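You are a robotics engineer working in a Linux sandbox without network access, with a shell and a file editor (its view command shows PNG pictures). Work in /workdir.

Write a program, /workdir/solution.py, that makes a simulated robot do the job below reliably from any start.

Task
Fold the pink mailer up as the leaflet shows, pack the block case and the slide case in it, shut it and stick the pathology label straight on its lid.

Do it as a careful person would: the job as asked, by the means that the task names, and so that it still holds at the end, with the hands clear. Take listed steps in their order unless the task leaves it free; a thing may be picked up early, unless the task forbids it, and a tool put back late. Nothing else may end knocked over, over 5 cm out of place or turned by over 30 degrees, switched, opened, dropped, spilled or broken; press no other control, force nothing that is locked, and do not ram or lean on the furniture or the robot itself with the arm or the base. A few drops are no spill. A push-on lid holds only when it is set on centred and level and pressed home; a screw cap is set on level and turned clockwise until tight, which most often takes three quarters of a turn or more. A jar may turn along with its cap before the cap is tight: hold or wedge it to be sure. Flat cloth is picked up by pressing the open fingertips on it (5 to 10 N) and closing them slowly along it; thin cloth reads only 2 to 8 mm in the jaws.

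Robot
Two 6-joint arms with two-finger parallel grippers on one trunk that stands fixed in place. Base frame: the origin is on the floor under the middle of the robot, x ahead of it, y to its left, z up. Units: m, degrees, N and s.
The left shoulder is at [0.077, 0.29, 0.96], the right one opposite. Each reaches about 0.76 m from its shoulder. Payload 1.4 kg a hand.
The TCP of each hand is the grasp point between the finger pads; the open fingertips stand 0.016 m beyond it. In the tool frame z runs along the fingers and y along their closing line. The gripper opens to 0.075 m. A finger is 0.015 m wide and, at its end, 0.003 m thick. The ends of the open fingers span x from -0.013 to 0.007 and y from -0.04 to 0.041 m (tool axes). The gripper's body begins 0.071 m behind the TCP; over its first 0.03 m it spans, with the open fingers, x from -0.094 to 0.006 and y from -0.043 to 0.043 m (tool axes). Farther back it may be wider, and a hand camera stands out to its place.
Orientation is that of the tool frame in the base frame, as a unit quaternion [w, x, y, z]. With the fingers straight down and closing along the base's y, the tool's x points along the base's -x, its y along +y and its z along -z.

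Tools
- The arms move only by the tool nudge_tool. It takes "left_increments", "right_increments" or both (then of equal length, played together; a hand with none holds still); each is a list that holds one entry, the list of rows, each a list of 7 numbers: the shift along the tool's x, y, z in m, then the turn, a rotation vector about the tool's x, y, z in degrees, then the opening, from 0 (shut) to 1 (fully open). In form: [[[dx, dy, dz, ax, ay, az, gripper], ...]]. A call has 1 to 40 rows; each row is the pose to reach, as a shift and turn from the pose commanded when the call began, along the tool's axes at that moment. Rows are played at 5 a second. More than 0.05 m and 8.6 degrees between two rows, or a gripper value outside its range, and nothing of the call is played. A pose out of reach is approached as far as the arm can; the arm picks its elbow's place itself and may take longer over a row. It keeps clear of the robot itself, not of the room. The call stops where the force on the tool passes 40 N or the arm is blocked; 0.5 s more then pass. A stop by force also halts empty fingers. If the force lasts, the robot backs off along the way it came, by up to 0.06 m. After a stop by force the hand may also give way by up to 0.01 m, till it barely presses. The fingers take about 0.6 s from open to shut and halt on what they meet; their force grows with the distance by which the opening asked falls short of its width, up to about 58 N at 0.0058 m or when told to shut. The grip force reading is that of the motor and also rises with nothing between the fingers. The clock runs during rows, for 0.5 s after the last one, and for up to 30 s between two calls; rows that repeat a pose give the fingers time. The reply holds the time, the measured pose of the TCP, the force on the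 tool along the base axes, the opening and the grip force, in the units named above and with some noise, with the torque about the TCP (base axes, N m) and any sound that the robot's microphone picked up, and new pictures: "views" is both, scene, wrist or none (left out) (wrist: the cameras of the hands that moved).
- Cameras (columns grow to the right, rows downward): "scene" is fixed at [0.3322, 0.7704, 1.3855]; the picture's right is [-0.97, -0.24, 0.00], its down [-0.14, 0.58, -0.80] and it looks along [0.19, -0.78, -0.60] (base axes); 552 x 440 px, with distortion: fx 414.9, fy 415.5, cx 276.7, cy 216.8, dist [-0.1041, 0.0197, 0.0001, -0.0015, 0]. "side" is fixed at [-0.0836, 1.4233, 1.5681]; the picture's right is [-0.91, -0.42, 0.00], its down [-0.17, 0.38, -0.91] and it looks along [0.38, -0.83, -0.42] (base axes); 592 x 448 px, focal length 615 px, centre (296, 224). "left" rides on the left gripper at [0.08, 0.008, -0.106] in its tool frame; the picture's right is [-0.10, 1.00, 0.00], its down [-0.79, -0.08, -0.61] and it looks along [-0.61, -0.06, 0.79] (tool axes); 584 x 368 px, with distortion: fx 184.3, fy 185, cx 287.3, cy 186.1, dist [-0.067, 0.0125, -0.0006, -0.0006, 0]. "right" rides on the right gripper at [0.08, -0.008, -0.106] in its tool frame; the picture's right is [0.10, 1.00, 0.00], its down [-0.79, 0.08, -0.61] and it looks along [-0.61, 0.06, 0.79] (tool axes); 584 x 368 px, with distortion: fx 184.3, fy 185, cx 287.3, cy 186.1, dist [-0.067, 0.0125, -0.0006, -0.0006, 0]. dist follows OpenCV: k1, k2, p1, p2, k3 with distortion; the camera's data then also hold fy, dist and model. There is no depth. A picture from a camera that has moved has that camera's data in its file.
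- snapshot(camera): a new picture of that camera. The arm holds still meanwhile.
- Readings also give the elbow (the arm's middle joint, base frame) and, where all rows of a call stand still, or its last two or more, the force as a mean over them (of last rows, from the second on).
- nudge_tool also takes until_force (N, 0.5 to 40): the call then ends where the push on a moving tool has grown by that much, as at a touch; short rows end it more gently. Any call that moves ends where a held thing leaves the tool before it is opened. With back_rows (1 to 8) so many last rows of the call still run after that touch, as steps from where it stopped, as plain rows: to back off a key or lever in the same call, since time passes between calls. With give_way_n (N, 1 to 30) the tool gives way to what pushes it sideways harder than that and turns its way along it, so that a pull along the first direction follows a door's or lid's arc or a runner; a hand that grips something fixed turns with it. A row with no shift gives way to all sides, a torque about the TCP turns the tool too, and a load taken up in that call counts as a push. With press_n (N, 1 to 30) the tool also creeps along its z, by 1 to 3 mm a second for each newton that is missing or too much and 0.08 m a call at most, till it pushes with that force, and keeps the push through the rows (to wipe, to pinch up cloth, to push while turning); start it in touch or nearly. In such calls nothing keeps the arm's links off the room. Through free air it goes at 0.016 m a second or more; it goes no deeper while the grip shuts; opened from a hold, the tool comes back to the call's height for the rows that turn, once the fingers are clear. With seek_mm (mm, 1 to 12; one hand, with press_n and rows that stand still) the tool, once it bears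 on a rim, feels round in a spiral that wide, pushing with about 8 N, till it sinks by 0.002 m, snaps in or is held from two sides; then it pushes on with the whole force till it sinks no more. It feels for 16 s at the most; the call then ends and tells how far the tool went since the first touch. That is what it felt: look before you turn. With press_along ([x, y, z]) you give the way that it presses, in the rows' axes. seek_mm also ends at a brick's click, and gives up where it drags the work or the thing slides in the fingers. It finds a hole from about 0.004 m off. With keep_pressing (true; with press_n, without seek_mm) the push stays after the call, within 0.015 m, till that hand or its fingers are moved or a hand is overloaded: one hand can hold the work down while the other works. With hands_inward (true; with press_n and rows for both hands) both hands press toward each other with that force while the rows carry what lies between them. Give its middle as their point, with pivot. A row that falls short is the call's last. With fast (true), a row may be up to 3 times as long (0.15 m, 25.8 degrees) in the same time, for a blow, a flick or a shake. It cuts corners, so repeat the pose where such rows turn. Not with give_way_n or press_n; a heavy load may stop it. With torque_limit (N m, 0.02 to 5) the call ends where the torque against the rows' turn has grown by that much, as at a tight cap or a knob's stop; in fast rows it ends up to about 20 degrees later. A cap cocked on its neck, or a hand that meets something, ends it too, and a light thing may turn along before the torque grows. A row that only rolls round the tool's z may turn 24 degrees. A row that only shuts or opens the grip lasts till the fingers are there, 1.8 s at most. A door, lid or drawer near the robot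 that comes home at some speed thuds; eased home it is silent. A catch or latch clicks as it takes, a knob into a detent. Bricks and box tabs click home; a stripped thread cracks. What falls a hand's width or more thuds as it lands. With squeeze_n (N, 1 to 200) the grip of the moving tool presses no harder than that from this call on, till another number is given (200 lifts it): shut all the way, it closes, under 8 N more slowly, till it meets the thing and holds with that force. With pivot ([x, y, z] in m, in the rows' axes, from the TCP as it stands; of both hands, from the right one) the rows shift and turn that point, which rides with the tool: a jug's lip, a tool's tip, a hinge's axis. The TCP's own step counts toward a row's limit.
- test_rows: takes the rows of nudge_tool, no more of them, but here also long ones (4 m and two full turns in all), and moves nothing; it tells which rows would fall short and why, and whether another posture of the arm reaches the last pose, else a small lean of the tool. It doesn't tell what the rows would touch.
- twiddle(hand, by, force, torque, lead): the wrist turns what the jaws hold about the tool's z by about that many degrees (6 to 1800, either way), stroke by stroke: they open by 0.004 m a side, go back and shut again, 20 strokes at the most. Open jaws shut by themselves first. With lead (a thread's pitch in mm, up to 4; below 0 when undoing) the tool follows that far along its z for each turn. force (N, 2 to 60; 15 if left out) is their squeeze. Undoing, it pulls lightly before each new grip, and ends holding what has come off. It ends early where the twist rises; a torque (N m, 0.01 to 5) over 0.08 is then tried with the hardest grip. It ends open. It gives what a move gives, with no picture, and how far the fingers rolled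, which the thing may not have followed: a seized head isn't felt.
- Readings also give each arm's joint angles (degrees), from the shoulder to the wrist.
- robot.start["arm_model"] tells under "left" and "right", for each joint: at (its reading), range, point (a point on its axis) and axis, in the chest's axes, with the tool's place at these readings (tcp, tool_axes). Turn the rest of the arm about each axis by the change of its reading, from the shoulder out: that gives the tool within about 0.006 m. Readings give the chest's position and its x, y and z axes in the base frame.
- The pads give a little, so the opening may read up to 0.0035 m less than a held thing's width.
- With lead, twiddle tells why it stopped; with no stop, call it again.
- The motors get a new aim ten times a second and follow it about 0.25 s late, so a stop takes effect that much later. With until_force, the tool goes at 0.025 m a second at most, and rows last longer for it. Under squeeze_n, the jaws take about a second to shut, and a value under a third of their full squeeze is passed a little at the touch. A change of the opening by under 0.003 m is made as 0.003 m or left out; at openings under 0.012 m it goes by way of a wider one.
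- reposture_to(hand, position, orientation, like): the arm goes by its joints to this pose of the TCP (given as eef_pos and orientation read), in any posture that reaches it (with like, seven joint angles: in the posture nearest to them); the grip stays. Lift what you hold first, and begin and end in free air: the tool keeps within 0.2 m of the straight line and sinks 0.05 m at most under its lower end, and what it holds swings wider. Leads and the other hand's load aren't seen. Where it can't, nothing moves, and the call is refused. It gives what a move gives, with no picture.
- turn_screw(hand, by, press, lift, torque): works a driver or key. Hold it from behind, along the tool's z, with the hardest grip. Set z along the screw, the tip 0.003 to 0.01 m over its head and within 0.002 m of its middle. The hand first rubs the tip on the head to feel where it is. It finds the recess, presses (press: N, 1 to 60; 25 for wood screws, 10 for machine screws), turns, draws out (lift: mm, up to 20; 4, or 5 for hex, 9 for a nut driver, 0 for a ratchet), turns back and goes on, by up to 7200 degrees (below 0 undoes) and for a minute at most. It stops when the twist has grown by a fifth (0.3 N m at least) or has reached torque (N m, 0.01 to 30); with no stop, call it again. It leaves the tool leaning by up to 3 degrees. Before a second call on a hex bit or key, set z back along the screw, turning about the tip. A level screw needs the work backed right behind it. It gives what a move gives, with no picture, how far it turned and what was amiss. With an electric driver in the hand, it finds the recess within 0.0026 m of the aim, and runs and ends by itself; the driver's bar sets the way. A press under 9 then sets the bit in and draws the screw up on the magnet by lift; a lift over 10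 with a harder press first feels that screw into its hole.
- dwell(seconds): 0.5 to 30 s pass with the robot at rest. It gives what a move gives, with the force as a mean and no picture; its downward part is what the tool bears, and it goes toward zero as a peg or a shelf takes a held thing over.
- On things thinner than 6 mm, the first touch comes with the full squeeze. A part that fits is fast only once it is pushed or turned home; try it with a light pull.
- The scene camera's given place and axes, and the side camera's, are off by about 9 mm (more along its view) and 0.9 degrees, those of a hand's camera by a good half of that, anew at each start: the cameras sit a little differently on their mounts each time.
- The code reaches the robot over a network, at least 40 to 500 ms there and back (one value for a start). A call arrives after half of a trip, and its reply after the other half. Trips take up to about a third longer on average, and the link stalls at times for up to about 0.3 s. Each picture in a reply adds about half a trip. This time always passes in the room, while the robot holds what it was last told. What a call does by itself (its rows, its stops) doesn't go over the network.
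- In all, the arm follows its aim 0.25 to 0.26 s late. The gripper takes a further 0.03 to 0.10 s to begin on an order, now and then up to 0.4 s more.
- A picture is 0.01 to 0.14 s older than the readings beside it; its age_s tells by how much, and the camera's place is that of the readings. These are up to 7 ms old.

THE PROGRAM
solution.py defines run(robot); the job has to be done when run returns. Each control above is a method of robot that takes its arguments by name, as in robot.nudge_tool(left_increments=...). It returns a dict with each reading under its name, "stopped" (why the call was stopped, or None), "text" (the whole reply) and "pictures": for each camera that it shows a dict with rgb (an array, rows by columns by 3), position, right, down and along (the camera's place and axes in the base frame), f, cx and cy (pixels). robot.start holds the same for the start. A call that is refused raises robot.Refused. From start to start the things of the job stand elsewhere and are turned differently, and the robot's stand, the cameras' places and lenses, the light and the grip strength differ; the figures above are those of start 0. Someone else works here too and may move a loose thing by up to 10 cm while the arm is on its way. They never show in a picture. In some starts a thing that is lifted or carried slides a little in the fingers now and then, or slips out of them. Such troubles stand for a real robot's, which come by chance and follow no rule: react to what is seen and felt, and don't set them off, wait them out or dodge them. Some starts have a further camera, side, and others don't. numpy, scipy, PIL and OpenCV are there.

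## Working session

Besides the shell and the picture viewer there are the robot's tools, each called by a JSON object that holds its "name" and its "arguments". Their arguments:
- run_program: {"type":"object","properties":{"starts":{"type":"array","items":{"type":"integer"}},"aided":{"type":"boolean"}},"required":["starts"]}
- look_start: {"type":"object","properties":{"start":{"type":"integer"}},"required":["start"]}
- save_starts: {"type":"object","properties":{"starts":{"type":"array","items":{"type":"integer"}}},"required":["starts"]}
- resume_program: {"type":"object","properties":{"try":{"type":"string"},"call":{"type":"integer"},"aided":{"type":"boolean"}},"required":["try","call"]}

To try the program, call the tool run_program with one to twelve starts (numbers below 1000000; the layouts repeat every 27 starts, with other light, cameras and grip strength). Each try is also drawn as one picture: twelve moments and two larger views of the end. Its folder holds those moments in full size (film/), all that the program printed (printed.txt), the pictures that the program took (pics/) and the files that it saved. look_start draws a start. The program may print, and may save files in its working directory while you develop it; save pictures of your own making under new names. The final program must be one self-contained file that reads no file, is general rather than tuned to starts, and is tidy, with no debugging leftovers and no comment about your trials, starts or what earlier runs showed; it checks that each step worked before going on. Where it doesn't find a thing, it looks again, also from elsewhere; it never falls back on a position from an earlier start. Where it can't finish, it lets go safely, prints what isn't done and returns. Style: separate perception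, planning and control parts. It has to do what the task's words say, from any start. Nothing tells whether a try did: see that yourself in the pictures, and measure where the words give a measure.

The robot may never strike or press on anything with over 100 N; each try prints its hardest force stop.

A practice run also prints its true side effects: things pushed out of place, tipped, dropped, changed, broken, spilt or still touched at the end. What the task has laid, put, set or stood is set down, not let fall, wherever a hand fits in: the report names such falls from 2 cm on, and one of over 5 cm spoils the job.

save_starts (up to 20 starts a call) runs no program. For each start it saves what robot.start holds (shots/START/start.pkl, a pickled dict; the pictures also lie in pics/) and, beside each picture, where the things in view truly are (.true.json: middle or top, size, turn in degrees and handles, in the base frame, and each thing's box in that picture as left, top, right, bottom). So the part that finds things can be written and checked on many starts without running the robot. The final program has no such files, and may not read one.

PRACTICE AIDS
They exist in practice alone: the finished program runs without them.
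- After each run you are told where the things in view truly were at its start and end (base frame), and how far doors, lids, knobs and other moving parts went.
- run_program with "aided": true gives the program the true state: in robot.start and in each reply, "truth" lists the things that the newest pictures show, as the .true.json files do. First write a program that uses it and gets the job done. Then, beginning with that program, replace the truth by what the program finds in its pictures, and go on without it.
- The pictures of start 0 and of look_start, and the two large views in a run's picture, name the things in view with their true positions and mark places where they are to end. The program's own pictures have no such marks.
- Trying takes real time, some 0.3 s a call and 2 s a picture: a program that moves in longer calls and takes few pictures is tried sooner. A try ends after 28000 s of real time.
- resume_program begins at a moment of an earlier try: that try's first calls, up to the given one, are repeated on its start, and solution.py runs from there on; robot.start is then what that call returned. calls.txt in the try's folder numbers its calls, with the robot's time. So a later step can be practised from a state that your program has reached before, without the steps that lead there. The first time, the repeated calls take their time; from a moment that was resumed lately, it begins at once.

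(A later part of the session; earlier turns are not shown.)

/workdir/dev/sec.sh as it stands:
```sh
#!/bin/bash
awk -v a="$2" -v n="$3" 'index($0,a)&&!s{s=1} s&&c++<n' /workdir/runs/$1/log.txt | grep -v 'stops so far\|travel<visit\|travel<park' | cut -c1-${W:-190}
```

```bash
cd /workdir && cat src/f_skills.py && dev/sec.sh 089_start117 '== bending the right back' 70
```

```text
# ----------------------------------------------------------------------------------------------
# Skills
# ----------------------------------------------------------------------------------------------

# Ways to hold a camera, each as (back, inward, spin), and for the survey with the fingertips' place.
SURVEY_VIEWS = (((0, 0, 0), (300, -130, 990)), ((15, 35, -55), (420, -70, 930)), ((10, 10, 90), (480, -250, 950)))
STUDY_VIEWS = (((0, 30, 0), (-30, -60, 70)), ((0, 10, 90), (0, -90, 70)), ((45, 10, 30), (-40, -40, 90)),
               ((15, 15, -60), (30, -110, 80)), ((10, 40, 60), (-30, -120, 100)))
LOW_VIEWS = ((15, 25, 20), (25, 35, 45), (5, 15, 0), (15, 45, 0), (30, 10, -20), (35, 45, 20))
SIDE_VIEWS = ((40, 35, 0), (30, 50, 30), (45, 15, 0), (55, 45, 0))
TOP_VIEWS = ((5, 10, 90), (12, 20, 70), (15, 0, 0), (20, 30, 45))
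LABEL_VIEWS = ((0, 30, 90), (-10, 40, 90), (0, 45, 45), (10, 20, 90))
# The least opening that the jaws read when they pinch the card.
THINNEST = 0.8


class Skills:
    """What the hands and cameras can do, and what is known of the things."""

    def __init__(self, robot):
        self.arms = Arms(robot)
        self.eyes = Eyes(self.arms)
        self.planner = Planner(self.arms)
        self.mailer = Mailer(flat_pose(450, 100, SQUARE, TABLE))
        self.table = None
        self.things = {}

    def turned(self, rotation):
        return self.mailer.place[:3, :3] @ rotation

    def travel(self, hand, goal, gap, then=(), load=NO_LOAD):
        """Go through free air to a goal, let the arm catch up, and play some more ways from there."""
        self.arms.move(**{hand: self.planner.route(hand, goal, gap, self.mailer, load) + ([Way(rows=2), *then] if then else [])})

    def park(self, hand):
        self.travel(hand, PARK[hand], self.arms[hand].gap)
        if self.arms[hand].adrift:
            self.arms.realign(hand)

    def make_way(self, hand, tool):
        """Park the other hand if it is idle and in the way of a pose."""
        other = self.planner.stance(OTHER[hand])
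        if not other.force.any() and min(Stance(self.arms[hand], shifted(tool, rise * Z)).room_beside(other) for rise in (0, 40)) < 20:
            self.park(OTHER[hand])

    def retreat(self, hand, away):
        """Where a hand can go when it is to leave a given way."""
        goal = self.arms[hand].goal
        ends = (shifted(goal, away), shifted(goal, 30 * Z), backed_off(goal, 30))
        return next((end for end in ends if joint_room(hand, end) > -3), goal)

    def let_up(self, hand):
        self.arms.move(hold=0, **{hand: [Way(force=NO_FORCE, rows=2), Way(self.retreat(hand, 25 * Z))]})

    def let_go(self, hand, gap, away=None):
        """Ease off, open the jaws and leave, along the fingers unless told otherwise."""
        end = self.retreat(hand, -45 * self.arms[hand].goal[:3, 2] if away is None else away)
        self.arms.move(hold=0, options={'squeeze_n': 200}, **{
            hand: [Way(force=NO_FORCE, rows=2), Way(gap=gap, rows=1), Way(rows=1), Way(end, step=14)]})

    def rise(self, hand, ways, height=30):
        """Play some ways and leave upward."""
        last = [self.arms[hand].goal, *(way.tool for way in ways if way.tool is not None)][-1]
        self.arms.move(hold=0, **{hand: [*ways, Way(shifted(last, height * Z), force=NO_FORCE)]})

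    def withdraw(self):
        """Let go of whatever is touched and bring both hands to rest."""
        for (hand, arm), (away, near) in product(self.arms.items(), ((None, 15), (45 * Z, 10))):
            if arm.force.any() or self.mailer.distance(apply(arm.tool, hand_cloud(arm.width))) < near:
                with suppress(Failure):
                    self.let_go(hand, max(arm.gap, 20) if arm.gap < 40 else STROKE, away)
        for hand in (*HANDS, HANDS[0]):
            with suppress(Failure):
                self.park(hand)

    def visit(self, hand, tools, ousting=True):
        """Bring a hand to each of some poses that it can get to, if need be and allowed by parking the other."""
        for tool in tools:
            with suppress(Failure):
                if joint_room(hand, tool) > 3:
                    if ousting:
                        self.make_way(hand, tool)
                    if self.planner.room(Stance(self.arms[hand], tool, self.arms[hand].gap), self.mailer) > 8:
                        self.travel(hand, tool, self.arms[hand].gap)
                        yield

    def pictures_from(self, views, origin):
        pictures = []
        for hand, sign in SIDES.items():
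            tools = [reaching(facing(hand, *view), origin + np.multiply(tip, (1, sign, 1))) for view, tip in views]
            for _ in self.visit(hand, tools):
                pictures += self.eyes.take(hand)
            self.park(hand)
        return pictures

    def survey(self):
        """Find the blank, the free room on the table and the other things."""
        self.withdraw()
        for origin in ((0, 40, 0), (-30, 90, -30), (30, -20, 30)):
            pictures = self.pictures_from(SURVEY_VIEWS, np.array(origin))
            blank = self.eyes.calibrate(pictures, find_mailer(pictures, self.mailer, 280, 180))
            if blank:
                self.mailer, self.survey_pictures = blank, pictures
                return self.map_table()
        raise Failure('the mailer was not found')

    def map_table(self):
        self.table = Table(self.survey_pictures)
        for name in SIZES:
            self.note(name, find_thing(self.survey_pictures, name, self.mailer.place[2, 3] + HEIGHTS[name]))
        if 'label' in self.things:
            self.table.take_up(self.things['label'] @ pose(position=BOARD_FROM_LABEL), np.divide(BOARD_SIZE, 2))

    def study(self):
        """Look at the blank closely from many sides, to learn where the fingertips truly are."""
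        pictures = self.pictures_from(STUDY_VIEWS, self.mailer.place[:3, 3])
        blank = self.eyes.calibrate(pictures, self.mailer)
        if not blank:
            raise Failure('the pictures of the blank disagree')
        self.mailer = blank
        self.map_table()

    def note(self, name, place):
        if place is not None:
            self.things[name] = place
            self.planner.avoid(name, place)

    def glance(self, unsure=()):
        """See the mailer from where the hands are. Returns whether that worked."""
        seen = track_mailer(self.eyes.take(), self.mailer, unsure)
        self.mailer = seen or self.mailer
        return seen is not None

    def look(self, hand, expected=()):
        """See where the mailer stands and whether some creases are folded as expected."""
        self.mailer = self.mailer.folded(dict(expected))
        middle = np.mean([self.mailer.point(name, *PANELS[name].outline.mean(0)) for name in ('floor', *expected)], 0)
        views, distance = (SIDE_VIEWS, 310) if self.mailer.angles['back'] > 40 else (LOW_VIEWS, 240)
        for looker in [hand] if self.arms[OTHER[hand]].force.any() else [hand, OTHER[hand]]:
            tools = [viewpoint(facing(looker, *view), middle, distance) for view in views]
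            tools += [viewpoint(facing(looker, *view), middle + 30 * Z, 290) for view in LOW_VIEWS + TOP_VIEWS]
            for _ in islice(self.visit(looker, tools), 3):
                if self.glance(list(expected)):
                    return
        raise Failure('the mailer is not to be seen')

    def spot(self, name, hand='right'):
        """Look for a case or the label: from where the hand is, where it was, and then all about."""
        z = self.mailer.place[2, 3] + HEIGHTS[name]
        targets = [place[:3, 3] for key, place in self.things.items() if key == name]
        targets += [np.array([x, y, z]) for x, y in ((500, -200), (630, -230), (450, -50), (450, -340))]
        tools = [viewpoint(facing(hand, *view), target, 250) for view in ((20, 0, 0), (10, 10, 90)) for target in targets]
        for _ in chain([None], self.visit(hand, tools)):
            place = find_thing(self.eyes.take(hand), name, z)
            if place is not None:
                self.note(name, place)
                return place
        raise Failure(f'the {name} was not found')

    def hover(self, name, above, gap, hand='right'):
        """Go to the pose that above gives for a thing's place, until the thing is seen to stay where it was."""
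        place = self.things[name] if name in self.things else self.spot(name)
        for _ in range(3):
            self.travel(hand, above(place), gap)
            place = self.spot(name)
            if apart(above(place), self.arms[hand].tool)[0] < 14:
                return place
        raise Failure(f'the {name} does not stay in place')

    def fit_beside(self, hand, holders, touching, works, enough=14):
        """An option of the other hand's work, and a stance for this hand, that leave each other room.

        works gives the scenes of that work for each of its options."""
        stances = {option: [Stance(self.arms[OTHER[hand]], *scene.way[:3]) for scene in scenes]
                   for option, scenes in works.items()}

        def trial(option, holder):
            yield self.planner.room(holder, self.mailer, Stance(self.arms[OTHER[hand]], PARK[OTHER[hand]]), touching)
            for worker, (_, mailer, touched) in zip(stances[option], works[option]):
                yield self.planner.room(worker, mailer, holder, touched)
                yield self.planner.room(holder, mailer, worker, touching)

        option, holder = self.planner.choose(product(works, holders), trial, enough)
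        self.make_way(hand, holder.tool)
        return option, holder

    def approach(self, hand, tool, gap):
        """Bring a hand close to the mailer that nothing holds, and see that it still stands where it did.

        Returns the mailer as it stands to this hand."""
        self.travel(hand, tool, gap)
        own, *others = self.eyes.take(hand) if self.arms[OTHER[hand]].force.any() else self.eyes.take(hand, OTHER[hand])
        seen = track_mailer([own, *others], self.mailer, ()) or self.mailer
        doubt = (12 if self.mailer.angles['back'] > 70 else 7) + min(self.planner.caution, 7)
        if max(apart(seen.place, self.mailer.place)) > doubt:
            self.mailer = seen
            raise Failure('the mailer has moved')
        return Mailer(own.eye(np.zeros(6)) @ inverse(own.eye()) @ seen.place, seen.angles)

    def hold_down(self, hand, spots, force, works, backs=(0, 15, -15), enough=14):
        """Press the mailer on the table with shut fingers. Returns an option of works that leaves room."""
        sign, arm = SIDES[hand], self.arms[hand]
        holders = [Stance(self.arms[hand], reaching(self.turned(aim(back, -sign * inward, sign * spin)),
                                         apply(self.mailer.place, (*spot, CARD))), 0.0, -force * Z)
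                   for spot, back, inward, spin in product(spots, backs, (30, 42, 18, 52), (0, 45, 90))]
        holders.sort(key=lambda holder: max(apart(arm.goal, holder.tool)) >= 8)
        option, holder = self.fit_beside(hand, holders, FLAT_HELD, works, enough)
        if arm.force.any():
            if max(apart(arm.goal, holder.tool)) < 8:
                self.arms.move(**{hand: [Way(force=holder.force, rows=2)]})
                return option
            self.let_up(hand)
        self.approach(hand, shifted(holder.tool, 18 * Z), 0.0)
        self.arms.move(**{hand: [Way(holder.tool, step=7), Way(force=holder.force, rows=3)]})
        return option

    def hold_floor(self, hand, force, works, enough=14):
        return self.hold_down(hand, [(x * SIDES[hand], 24) for x in (25, 50)], force, works, enough=enough)

    def hold_wall(self, hand, works):
        """Hold the box by its front wall. Returns an option of works that leaves room."""
        sign, arm = SIDES[hand], self.arms[hand]
        holders = [self.planner.stance(hand)] if arm.force.any() else [
            Stance(self.arms[hand], self.pinch_way(self.mailer, 'front', (x * sign, -104), aim(0, -sign * inward, spin * sign)).tool,
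                   0.0, -14 * Z) for x, inward, spin in product((42, 52), (30, 42, 18), (90, -90))]
        option, holder = self.fit_beside(hand, holders, ('front',), works)
        if not arm.force.any():
            self.approach(hand, shifted(holder.tool, 40 * Z), 26.0)
            self.arms.move(**{hand: [Way(holder.tool, step=10)]})
            self.arms.settle(hand)
            self.arms.move(**{hand: [Way(gap=0.0, rows=1), Way(rows=1), Way(force=holder.force, rows=2)]})
            self.check_pinch(hand)
        return option

    def catch(self, hand, swing, push, angle):
        """Take a flat flap's edge on a finger's pad, from the table, and bend the flap up."""
        arm, length, line = self.arms[hand], swing.length, swing.outward + swing.skew
        self.travel(hand, swing.tool(length + 6, 18), swing.gap, then=[
            Way(swing.tool(length + 6, 5), step=8), Way(swing.tool(length + 6, 0), force=-3 * Z, rows=3)])
        swing.foot = swing.foot + swing.tip(arm.tool)[1] * Z
        force = -3 * Z - (push + 1) * line
        self.arms.move(**{hand: [Way(swing.tool(length, 0), force=-3 * Z - 2 * line, rows=3), Way(force=force, rows=3)]})
        for _ in range(2):
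            if swing.tip(arm.tool)[0] > length + 1:
                force = force + 1.5 * Z - line
                self.arms.move(**{hand: [Way(force=force, rows=3)]})
        for _ in range(2):
            if swing.tip(arm.tool)[1] > 1.3:
                force = force - 2.5 * Z
                self.arms.move(**{hand: [Way(force=force + push * line, rows=2), Way(force=force, rows=2)]})
        self.arms.move(hold=0, **{hand: [swing.way(a, inward=push, load=load)._replace(rows=3) for a, load in ((1, 0.3), (6, 1))]})
        self.follow(hand, [swing.way(a, inward=push, step=step) for a, step in ((14, 4), (22, 4), ((22 + angle) / 2, 6), (angle, 7))], Z)
        rest = rest_angle(angle)
        return [swing.way((angle + rest) / 2, inward=push / 2, load=0.5), swing.way(rest, load=0),
                Way(swing.tool(length + 6, length * sin(rest) + 2), step=9)]

    def check_pinch(self, hand):
        if self.arms[hand].width < THINNEST:
            raise Failure('the card is not between the fingers')

    def pinch_way(self, mailer, name, spot, rotation, force=NO_FORCE, step=8):
        return Way(reaching(self.turned(rotation), mailer.point(name, *spot), PAD), 0.0, force, step)

    def bend(self, hand, swing, depth, angle, end, load, stride=22):
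        """Follow a fold's arc, pushing the harder the more the finger lags. Returns the angle reached."""
        arm = self.arms[hand]
        for _ in range(int((end - angle) / stride) + 3):
            target = min(angle + stride, end)
            self.arms.move(hold=0, **{hand: [swing.rolling(a, depth, load=load) for a in ((angle + target) / 2, target)]})
            lag = wrap(swing.bearing(arm.goal) - swing.bearing(arm.tool))
            angle, load = target - lag, np.clip(load + 0.02 * lag, 0.7, 2.6)
            if angle > end - 4:
                break
        return angle

    def push_over(self, hand, swings, hold, depth, angle, seconds, load=1.0, beyond=0.0):
        """Fold a raised flap to an angle and some mm beyond, hold it for a while, and see how far it springs back."""
        name, rest, arm = swings[0].name, rest_angle(angle), self.arms[hand]
        start = self.mailer.angles[name]
        swing = hold(works={swing: [swing.scene(swing.rolling(a, depth), a) for a in (angle, (angle + start) / 2, start)]
                            for swing in swings})
        behind = shifted(swing.rolling(start, depth).tool, 12 * swing.outward)
        self.travel(hand, backed_off(behind, depth + 15), 0.0, then=[
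            Way(behind, step=10), swing.rolling(start, depth, load=0), swing.rolling(start + 15, depth, load=0.6)])
        self.bend(hand, swing, depth, start + 15, angle, load)
        if beyond:
            self.arms.move(hold=0, **{hand: [Way(shifted(arm.goal, beyond * unit(arm.force)), rows=2)]})
        self.arms.wait(seconds)
        back = [swing.rolling(a, depth, step=10, load=share)
                for a, share in zip(np.linspace(angle, rest - 6, 4)[1:], (0.6, 0.2, 0))]
        self.arms.move(**{hand: back + [Way(backed_off(back[-1].tool, 35), force=NO_FORCE)]})
        self.look(hand, {name: rest + 8})

    def follow(self, hand, ways, axes=(1, 1, 1)):
        """Play a path way by way, and after each make up for the force that was misjudged along some axes."""
        arm, extra = self.arms[hand], NO_FORCE
        for way in ways:
            self.arms.move(hold=0, **{hand: [way._replace(force=way.force + extra)]})
            extra = np.clip(extra - 0.5 * TIP_STIFFNESS * arm.lag * axes, -4, 4)


== bending the right back ear up | call 191 404s
   choose 15 fit_beside<hold_down<hold_floor 152 [] [142. 178.  20. 440.  62.  15.  24. 183. 177. 197. 186.]
   192 let_up<hold_down L[-46 26 30] e[0.6 -1.2 1.9] F[0 1 0] w0.0 g39
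   193 travel<approach L[-25 20 21] e[-0.1 -3.6 -0.5] F[-0 0 2] w0.0 g39
 SEE#33 0.83 0s [441.0 122.0 -91.2] moved[1.7 -0.7 0.0]-0.1 F=83 RFE=90 LFE=93 LBE=98
   true M(449 112 1|-93 t0) F=82 RFE=90 LFE=93 LBE=98 | err [-9.6 -8.6 -3.6]1.8  
   196 hold_down<hold_floor L[-30 21 -4] e[-5.3 -2.8 -6.7] F[2 -0 28] w0.0 g39
   197 travel<catch R[121 75 7] e[5.9 -4.6 -1.7] F[1 0 7] w42.2
   198 catch<start_ear R[100 67 8] e[-8.8 -12.0 0.7] F[7 1 5] w42.9
   199 catch<start_ear R[100 68 12] e[-9.1 -10.7 -0.3] F[5 1 -0] w42.9
   200 follow<catch R[99 69 15] e[-8.7 -10.0 -3.9] F[5 0 -0] w42.9
   201 follow<catch R[99 68 18] e[-6.8 -10.6 -7.8] F[4 1 -1] w42.9
   202 follow<catch R[68 58 36] e[-31.6 -21.3 -1.9] F[0 -1 -1] w42.6
   203 follow<catch R[65 58 44] e[-24.5 -20.7 -3.8] F[2 -3 1] w42.6
   204 rise<start_ear R[113 76 47] e[-2.4 -3.0 -4.7] F[-0 0 -1] w42.6
 SEE#34 0.83 1s [441.5 124.0 -90.8] moved[-0.3 -0.2 0.0]0.2 F=81 RFE=90 LFE=92 LBE=98
   true M(449 112 1|-93 t0) F=82 RFE=90 LFE=93 LBE=98 | err [-11.6 -8.1 -3.6]2.2  
== bending the right back ear up | call 206 428s
   choose 15 fit_beside<hold_down<hold_floor 217 [] [143. 178.  20. 441.  62.  15.  24. 184. 177. 197. 187.]
   207 hold_down<hold_floor L[-30 21 -4] e[-5.3 -2.9 -6.8] F[-0 -1 29] w0.0 g39
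   208 travel<catch R[120 75 7] e[4.4 -4.2 -1.5] F[1 -1 6] w42.2
   209 catch<start_ear R[100 69 8] e[-9.1 -10.2 1.1] F[8 -1 4] w42.9
   210 catch<start_ear R[100 70 11] e[-9.3 -9.2 -1.1] F[6 -0 -0] w42.9
   211 follow<catch R[100 70 12] e[-8.4 -9.3 -7.3] F[6 0 -1] w42.9 g3
   212 follow<catch R[99 70 17] e[-7.1 -9.4 -8.7] F[7 1 -1] w42.9
   213 follow<catch R[61 53 37] e[-38.7 -25.6 -1.3] F[-0 0 -1] w42.6
   214 follow<catch R[59 53 44] e[-29.6 -26.3 -4.5] F[1 -3 0] w42.6
   215 rise<start_ear R[113 76 48] e[-2.1 -3.4 -3.9] F[-1 -1 -2] w42.6
 SEE#35 0.81 1s [441.2 124.5 -90.9] moved[-0.5 -0.4 0.0]-0.1 F=82 RFE=89 RBE=-3 LFE=93 LBE=98
   true M(449 112 1|-93 t0) F=82 RFE=90 LFE=93 LBE=97 | err [-12.1 -8.5 -3.6]2.1  RBE=-3
== bending the right back ear up | call 217 446s
   choose 15 fit_beside<hold_down<hold_floor 145 [] [143. 178.  20. 441.  62.  15.  23. 184. 177. 197. 187.]
   218 hold_down<hold_floor L[-29 22 -4] e[-5.3 -2.9 -6.8] F[0 -1 29] w0.0 g39
   219 travel<catch R[119 75 7] e[3.9 -3.7 -1.7] F[1 -1 6] w42.2
   220 catch<start_ear R[100 68 8] e[-9.2 -10.8 1.1] F[9 -1 4] w42.9
   221 catch<start_ear R[99 69 10] e[-9.6 -9.9 -2.6] F[7 2 -2] w43.2 g3
   222 follow<catch R[99 69 10] e[-8.6 -10.0 -8.7] F[7 1 -1] w43.2
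   223 follow<catch R[99 70 15] e[-6.9 -9.4 -10.0] F[7 2 -1] w42.9
   224 follow<catch R[58 46 35] e[-41.1 -33.2 -2.7] F[0 0 -1] w42.6
   225 follow<catch R[57 47 39] e[-32.0 -31.6 -8.5] F[2 -4 0] w42.6
   226 rise<start_ear R[112 76 47] e[-2.6 -3.3 -4.7] F[-0 -1 -1] w42.6
 SEE#36 0.82 1s [441.4 124.9 -90.9] moved[-0.4 0.2 0.0]-0.0 F=82 RFE=89 LFE=93 LBE=98
   true M(449 112 1|-93 t0) F=82 RFE=90 LFE=93 LBE=97 | err [-12.5 -8.3 -3.6]2.1  
== bending the right back ear up | call 228 464s
   choose 15 fit_beside<hold_down<hold_floor 217 [] [143. 178.  20. 441.  62.  15.  23. 185. 178. 197. 187.]
   229 hold_down<hold_floor L[-29 21 -4] e[-5.2 -2.9 -6.8] F[1 0 29] w0.0 g39
   230 travel<catch R[118 75 7] e[3.2 -4.2 -1.5] F[1 -1 5] w42.2
   231 catch<start_ear R[100 69 8] e[-8.9 -10.2 0.7] F[9 -1 5] w42.9
   232 catch<start_ear R[100 70 10] e[-9.2 -9.3 -2.5] F[6 2 -1] w43.2 g4
   233 follow<catch R[100 70 11] e[-8.5 -8.8 -7.9] F[8 1 -1] w43.2 g4
   234 follow<catch R[99 70 15] e[-6.7 -8.9 -10.4] F[7 1 -1] w42.9
   235 follow<catch R[56 50 39] e[-43.5 -29.1 0.4] F[1 -1 -2] w42.6
   236 follow<catch R[58 47 38] e[-30.6 -31.5 -10.6] F[2 -4 0] w42.6
   237 rise<start_ear R[114 75 47] e[-1.0 -4.0 -4.2] F[-0 -1 -1] w42.6
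 SEE#37 0.83 1s [441.5 124.3 -90.9] moved[0.6 0.1 0.0]0.0 F=81 RFE=90 LFE=93 LBE=98
   true M(449 112 1|-93 t0) F=82 RFE=90 LFE=93 LBE=97 | err [-11.9 -8.1 -3.6]2.1  
== bending the right back ear up | call 239 483s
   choose 16 fit_beside<hold_down<hold_floor 145 [] [142. 178.  20.  50.  62.  16.  23. 184. 177. 197. 187.]
   240 hold_down<hold_floor L[-30 21 -4] e[-5.2 -3.0 -6.8] F[-0 -0 28] w0.0 g39
   241 travel<catch R[120 76 7] e[4.7 -3.2 -1.3] F[1 1 5] w42.2
   242 catch<start_ear R[99 69 8] e[-9.8 -10.0 0.8] F[10 -3 4] w42.9
   243 catch<start_ear R[99 70 10] e[-9.9 -9.1 -2.6] F[7 2 -2] w43.2 g3
   244 follow<catch R[99 70 12] e[-9.0 -9.0 -7.1] F[8 0 -1] w43.2 g4
   245 follow<catch R[98 70 19] e[-7.8 -8.6 -6.7] F[7 0 -0] w42.9
   246 follow<catch R[58 46 33] e[-40.9 -33.2 -4.9] F[1 0 -1] w42.6
   247 follow<catch R[57 47 39] e[-31.6 -32.0 -8.8] F[2 -4 0] w42.6
```

```bash
cd /workdir && grep -n "def " src/g_job.py && ls runs/089_start117 | head -50 && cat dev/sec.sh && cat src/h.py
```

```text
10:    def __init__(self, robot):
15:    def is_placed(self, shift, swing):
20:    def slide(self, force=4.0):
44:    def harder(self, flap):
49:    def holding_spot(self, hand):
52:    def start_ear(self, hand, wall):
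63:    def start_front(self, hand='left'):
73:    def push_front(self, angle, seconds, hand='left'):
78:    def front_ear_scene(self, hand, wall, angle, lean, spin, gap=0.0, slant=0):
85:    def straighten_ear(self, hand):
102:    def set_front_ear(self, hand):
106:        def scene(slant, angle, spin=None, gap=0.0):
125:    def set_back_ear(self, hand):
132:    def square_front(self, hand):
143:    def raise_back(self, hand='left'):
150:        def scene(wall, lean, gap=0.0):
190:    def start_side(self, hand):
199:    def roll_over(self, hand):
207:        def scene(wall, over, lean, load=1.0):
224:        def behind(lean, back):
238:    def lock_side(self, hand, clicks):
256:    def press_side(self, hand):
267:    def close_side(self, hand):
292:    def close_right(self):
304:    def close_left(self):
314:    def shift_box(self, hand='left'):
327:    def home(self, name):
330:    def plan_grip(self, hand, name, case):
332:        def squared(skew, flip):
335:        def around(place, play, tilt, lean):
338:        def ways(skew, flip, *leans):
341:        def trial(*option):
356:    def room_round(self, name, case):
362:    def drag_free(self, hand, name):
368:        def worth(shift):
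382:    def pack(self, name, hand='right'):
426:    def check_hold(self, hand, name):
430:    def is_packed(self, hand, name):
435:    def start_tuck(self, hand='right'):
439:        def scene(angle, slant, end, rest=start, gap=0.0):
463:    def set_wing(self, hand):
472:    def lid_scene(self, rotation, lid, tuck, distance, gap, force):
479:    def tuck_in(self, hand, rotation, fork=42.0):
484:        def folding(tuck, distance, load):
491:        def leading(lid):
513:    def shut_lid(self, hand):
517:        def pressing(rotation, lid, pitch, gap, force):
543:    def take_label(self, hand='right'):
558:    def on_lid(self, rotation, y, z=0, with_point=TIP):
562:    def presser(self, hand, beside):
564:        def trial(rotation):
570:    def lay_label(self, hand='right'):
575:        def held(slope, gap=0.0):
603:    def press_label(self, hand='left'):
618:    def find_label(self, hand, place, tilt):
627:    def steps(self):
680:    def attempt(self, action, creases):
693:    def work(self):
703:def run(robot):
calls.txt
ck_107.pkl
ck_117.pkl
ck_126.pkl
ck_136.pkl
ck_152.pkl
ck_159.pkl
ck_170.pkl
ck_18.pkl
ck_182.pkl
ck_191.pkl
ck_206.pkl
ck_217.pkl
ck_228.pkl
ck_239.pkl
ck_250.pkl
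ck_261.pkl
ck_27.pkl
ck_272.pkl
ck_283.pkl
ck_294.pkl
ck_36.pkl
ck_45.pkl
ck_64.pkl
ck_78.pkl
ck_94.pkl
film
film.png
log.txt
looks
pics
printed.txt
solution.py
#!/bin/bash
awk -v a="$2" -v n="$3" 'index($0,a)&&!s{s=1} s&&c++<n' /workdir/runs/$1/log.txt | grep -v 'stops so far\|travel<visit\|travel<park' | cut -c1-${W:-190}


# ---------------- development harness ----------------
import pickle, os, sys, copy, signal, time, traceback
def _alarm(*a): raise SystemExit('WATCHDOG')
signal.signal(signal.SIGALRM,_alarm)
np.set_printoptions(precision=1, suppress=True, linewidth=170)
TRUTH_NAME={n:'pink mailer '+{'front':'front wall','back':'back wall','tuck':'tuck flap'}.get(n,n.replace('outer','outer wall').replace('inner','inner wall').replace(' top',' wall top').replace(' wing',' lid wing')) for n in CREASES}
SHORT={n:{'front':'F','back':'B','lid':'Lid','tuck':'Tk'}.get(n,''.join(w[0] for w in n.split()).upper()) for n in CREASES}
LOG=open('log.txt','w',buffering=1); SPY=JOB=None; STOP_AT=None; TWEAK={}
def log(*a): print(*a,file=LOG)
def vec(v,f='%.1f'): return '['+' '.join(f%x for x in v)+']'
def angs(a,fresh=None): return ' '.join('%s=%.0f%s'%(SHORT[n],v,'' if fresh is None or n in fresh else '?') for n,v in a.items() if abs(v)>2.5)
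Arm.told=0
class Spy:
    def __init__(s,robot):
        global SPY; SPY=s
        s.r=robot; s.start=robot.start; signal.alarm(300); s.Refused=robot.Refused; s.n=0; s.truth={}; s.angles=dict.fromkeys(CREASES,0.); s.fresh=set(); s.time=0; s.note(robot.start)
        if RESUME: s.start=dict(s.start,pictures={h:robot.snapshot(camera=h)['pictures'][h] for h in HANDS})
    def note(s,r):
        s.time=r.get('time',s.time)
        if 'left_ft_force' in r: s.last=r
        for t in r.get('truth') or ():
            s.truth[t['name']]=t
            for n in CREASES:
                if t['name']==TRUTH_NAME[n]: s.angles[n]=t['now']; s.fresh.add(n)
    def __getattr__(s,name):
        f=getattr(s.r,name)
        def call(**k):
            if name!='snapshot': s.fresh=set()
            signal.alarm(1500); r=f(**k); s.n+=1; s.note(r); signal.alarm(300)
            if s.n>4000: raise SystemExit('TOO MANY CALLS')
            for l in r['text'].split('\n'):
                if l and (name!='snapshot' or 'heard' in l) and not l.startswith(('left_','right_','chest','time','left joints','right joints','truth')): log('   >>',s.n,l[:160])
            return r
        return call
    def place(s,name='pink mailer'):
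        t=s.truth.get('pathology label' if name=='label' else name)
        return t and flat_pose(t['centre'][0]*1e3,t['centre'][1]*1e3,t['yaw'],740 if name=='pink mailer' else t['centre'][2]*1e3-t['size'][2]*500)
    def news(s):
        t=s.truth.get('pink mailer'); old=s.__dict__.setdefault('told',{}); o=[]
        if not t: return ''
        p=np.r_[np.multiply(t['centre'][:2],1e3),t['yaw']*2,t['tilt']*2]
        if abs(p-old.get('p',1e9)).max()>2.5: old['p']=p; o.append('M(%.0f %.0f|%g t%g)'%(*p[:2],t['yaw'],t['tilt']))
        for n in CREASES:
            if n in s.fresh and abs(s.angles[n]-old.get(n,0))>2.5: old[n]=s.angles[n]; o.append('%s=%.0f'%(SHORT[n],s.angles[n]))
        return ' '.join(o)
    def text(s):
        t=s.truth.get('pink mailer')
        return t and 'M(%.0f %.0f %.0f|%g t%g) '%(*np.multiply(t['centre'],1e3)-(0,0,740),t['yaw'],t['tilt'])+angs(s.angles,s.fresh)
def wrapm(cls,name):
    def deco(g):
        if cls is None: f=globals()[name]; globals()[name]=lambda *a,**k:g(f,*a,**k)
        else: f=getattr(cls,name); setattr(cls,name,lambda *a,**k:g(f,*a,**k))
    return deco
def caller():
    return '<'.join([f.name for f in traceback.extract_stack()[::-1] if f.name[0] not in '<_' and f.name not in('caller','move','attempt','work','run','call')][:3])
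@wrapm(Arms,'move')
def _move(f,A,*a,**k):
    f(A,*a,**k); Bi=inverse(JOB.mailer.place); o=[]
    for h in HANDS:
        if h in k or A[h].force.any() and np.linalg.norm(A[h].tool[:3,3]-A[h].told)>1.5:
            A[h].told=A[h].tool[:3,3]; p=apply(Bi@A[h].tool,TIP); o.append('%s%s e%s F%s w%.1f'%(h[0].upper(),vec(p,'%.0f'),vec(p-apply(Bi@A[h].goal,TIP)),vec(Bi[:3,:3]@A[h].felt,'%.0f'),A[h].width)+(' g%.0f'%A[h].grip if A[h].grip>3 else ''))
    who=caller()
    if any(w in who for w in TWEAK.get('peek',())) and not any(w in who for w in ('visit','park','settle')):
        for c in TWEAK.get('cams',['scene']): A.listen(SPY.snapshot(camera=c))
        o.append('|| '+SPY.news())
        if ('tuck' in who and 'start' not in who or 'shut_lid' in who) and 'let_go' not in who and 'hold' not in who:
            h=[h for h in HANDS if h in k][0]; fr=JOB.mailer.folded({n:SPY.angles[n] for n in ('lid','tuck','back')}).frames(); tips=sorted((apply(A[h].tool,(7,s*A[h].width/2,19)) for s in (1,-1)),key=lambda p:apply(Bi,p)[1])
            o.append('a%.0f t%.0f front%s rear%s'%(SPY.angles['lid'],SPY.angles['tuck'],vec(apply(inverse(fr['tuck']),tips[0])[1:]-(214,0),'%.0f'),vec(apply(inverse(fr['lid']),tips[1])[1:]-(214,0),'%.0f')))
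    log('  ',SPY.n,who.rsplit('<',1)[0] if who.count('<')>1 else who,*o)
@wrapm(Planner,'rooms')
def _rooms(f,P,*a):
    r=f(P,*a)
    if min(r)<min(getattr(P,'why',[1e9])): P.why=np.round(r)
    return r
@wrapm(Planner,'choose')
def _choose(f,P,options,trial,*a,**k):
    seen=[]
    def t(*o):
        P.why=[1e9]; seen.append([o,None,False])
        for r in trial(*o): seen[-1][1]=P.why; yield r
        seen[-1][2]=True
    try: return f(P,options,t,*a,**k)
    finally:
        pr=lambda o:[x if np.size(x)<4 else '.' for x in o if not hasattr(x,'tool')]
        if os.environ.get('WHY'):
            for o,w,_ in seen[:40]: log('        ',pr(o),w)
        done=[x for x in seen if x[2]]
        if done: log('   choose %.0f'%min(done[-1][1]),caller(),len(seen),pr(done[-1][0]),done[-1][1])
def rel(a,b): d=inverse(b)@a; return vec(d[:3,3])+'%.1f'%yaw_of(d)
def pack_pic(p): return dict(hand=p.hand,joints=p.joints,slack=JOINT_SLACK,rgb=np.uint8(np.clip(p.rgb+.5,0,255)),blocked=np.packbits(p.blocked>.5),offsets=p.camera.arm.offsets,error=p.camera.error,given=p.camera.given,focal=p.camera.focal)
def dump(kind,pictures,**k):
    if 'FAKE' in globals(): return
    os.makedirs('looks',exist_ok=True); i=len(os.listdir('looks'))
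    pickle.dump(dict(kind=kind,n=SPY.n,pics=[pack_pic(p) for p in pictures],truth=SPY.truth,true_angles=SPY.angles,fresh=SPY.fresh,**k),open('looks/%03d.pkl'%i,'wb')); return i
@wrapm(None,'fit')
def _fit(f,*a,**k):
    global LAST_FIT; LAST_FIT=f(*a,**k); return LAST_FIT
LAST_FIT=Fit(0,0,0)
@wrapm(None,'track_mailer')
def _track(f,pictures,mailer,unsure):
    t=time.process_time(); m=f(pictures,mailer,unsure); i=dump('mailer',pictures,place=mailer.place,angles=mailer.angles,unsure=unsure,seen=m and (m.place,m.angles))
    log(' SEE#%s %.2f %.0fs'%(i,LAST_FIT.support,time.process_time()-t),'NONE' if m is None else vec(place_of(m))+' moved'+rel(m.place,mailer.place)+' '+angs(m.angles))
    if SPY.truth and m:
        d={n:m.angles[n]-SPY.angles[n] for n in SPY.fresh}; log('   true',SPY.text(),'| err',rel(m.place,SPY.place()),'!!' if max(map(abs,d.values()),default=0)>7 else '',angs(d))
    return m
@wrapm(None,'find_thing')
def _thing(f,pictures,name,z):
    p=f(pictures,name,z); i=dump('thing',pictures,name=name,z=z,seen=p); t=SPY.place(name)
    log(' THING#%s'%i,name,'%.2f'%LAST_FIT.support,'NONE' if p is None else vec(p[:3,3])+'%.1f'%yaw_of(p)+(' err'+rel(p,t) if t is not None else '')); return p
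@wrapm(None,'fit_thing')
def _fthing(f,pictures,name,place,*a):
    p=f(pictures,name,place,*a)
    if 'find_thing' not in caller() and 'fit_label' not in caller(): log(' HELD#%s'%dump('held',pictures,name=name,place=place,seen=p.place),name,'%.2f'%p.support,rel(p.place,place))
    return p
@wrapm(None,'fit_label')
def _flabel(f,pictures,place,tilt):
    p=f(pictures,place,tilt); log(' HELD#%s'%dump('held',pictures,name='label',place=place,seen=p.place),'label','%.2f'%p.support,rel(p.place,place)); return p
@wrapm(None,'lies_in')
def _lies(f,picture,name,mailer):
    r=f(picture,name,mailer); log(' LIES#%s'%dump('lies',[picture],name=name,place=mailer.place),name,r); return r
@wrapm(Eyes,'calibrate')
def _cal(f,E,pictures,blank):
    m=f(E,pictures,blank); i=dump('cal',pictures,place=blank.place,seen=m and (m.place,m.angles))
    log(' CAL#%s'%i,'%d/%d'%(len(E.series[-1][1]) if m else 0,len(pictures)),'NONE' if m is None else vec(place_of(m))+('err'+rel(m.place,SPY.place()) if SPY.truth else '')+' strain'+vec([abs(p.jitter/JOINT_SLACK).max() for p in pictures]),*[vec(E.arms[h].offsets)+vec(E[h].error) for h in HANDS]); return m
@wrapm(Failure,'__init__')
def _fail(f,e,*a): f(e,*a); log(' FAILURE',*a,caller())
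def state(job):
    return dict(n=SPY.n,arms={h:job.arms[h].__dict__ for h in HANDS},mailer=(job.mailer.place,job.mailer.angles),table=job.table.__dict__,things=job.things,done=job.done,obstacles=job.planner.obstacles,
        cams={h:(job.eyes[h].error,job.eyes[h].gains,job.eyes[h].given) for h in HANDS},series=len(job.eyes.series),angles=SPY.angles,truth=SPY.truth)
@wrapm(Job,'attempt')
def _attempt(f,job,action,creases):
    name=next(job.steps())[0]
    if STOP_AT and any(w in name for w in STOP_AT) or job.tries[name]>TWEAK.get('tries',99): pickle.dump(state(job),open('ck_%d.pkl'%SPY.n,'wb')); log('== stop at call',SPY.n); raise SystemExit
    log('==',name,'| call',SPY.n,'%.0fs'%SPY.time); pickle.dump(state(job),open('ck_%d.pkl'%SPY.n,'wb'))
    f(job,action,creases)
@wrapm(Job,'__init__')
def _init(f,job,robot):
    global JOB; f(job,robot); JOB=job
def restore(job,path):
    d=pickle.load(open('/workdir/runs/'+path+'.pkl','rb')); SPY.n=TWEAK.get('n',d['n']); SPY.angles=d['angles']; SPY.truth=d['truth']
    job.mailer=Mailer(*d['mailer']); job.table=Table.__new__(Table); job.table.__dict__=d['table']; job.things=d['things']; job.done=d['done']; job.planner.obstacles=d['obstacles']; job.eyes.series=[None]*d['series']; job.survey=lambda:None
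    for h in HANDS:
        job.arms[h].__dict__.update(d['arms'][h]); job.arms[h].__dict__.update(TWEAK.get(h,{})); job.eyes[h].error,job.eyes[h].gains,job.eyes[h].given=d['cams'][h]
        if 'FAKE' in globals(): FAKE.cmd[h]=job.arms[h].command; FAKE.nudge_tool(**{h+'_increments':[[[0]*6+[job.arms[h].gap/75]]]})
RESUME=None; _run=run
def run(robot):
    if RESUME: wrapm(Job,'__init__')(lambda f,job,r:(f(job,r),restore(job,RESUME))[0])
    try: _run(Spy(robot))
    except SystemExit as e: log('EXIT',e)
    except Exception: log(traceback.format_exc()); print(traceback.format_exc()[-600:])
    log('== end call',SPY.n,'%.0fs'%SPY.time,SPY.text())
```

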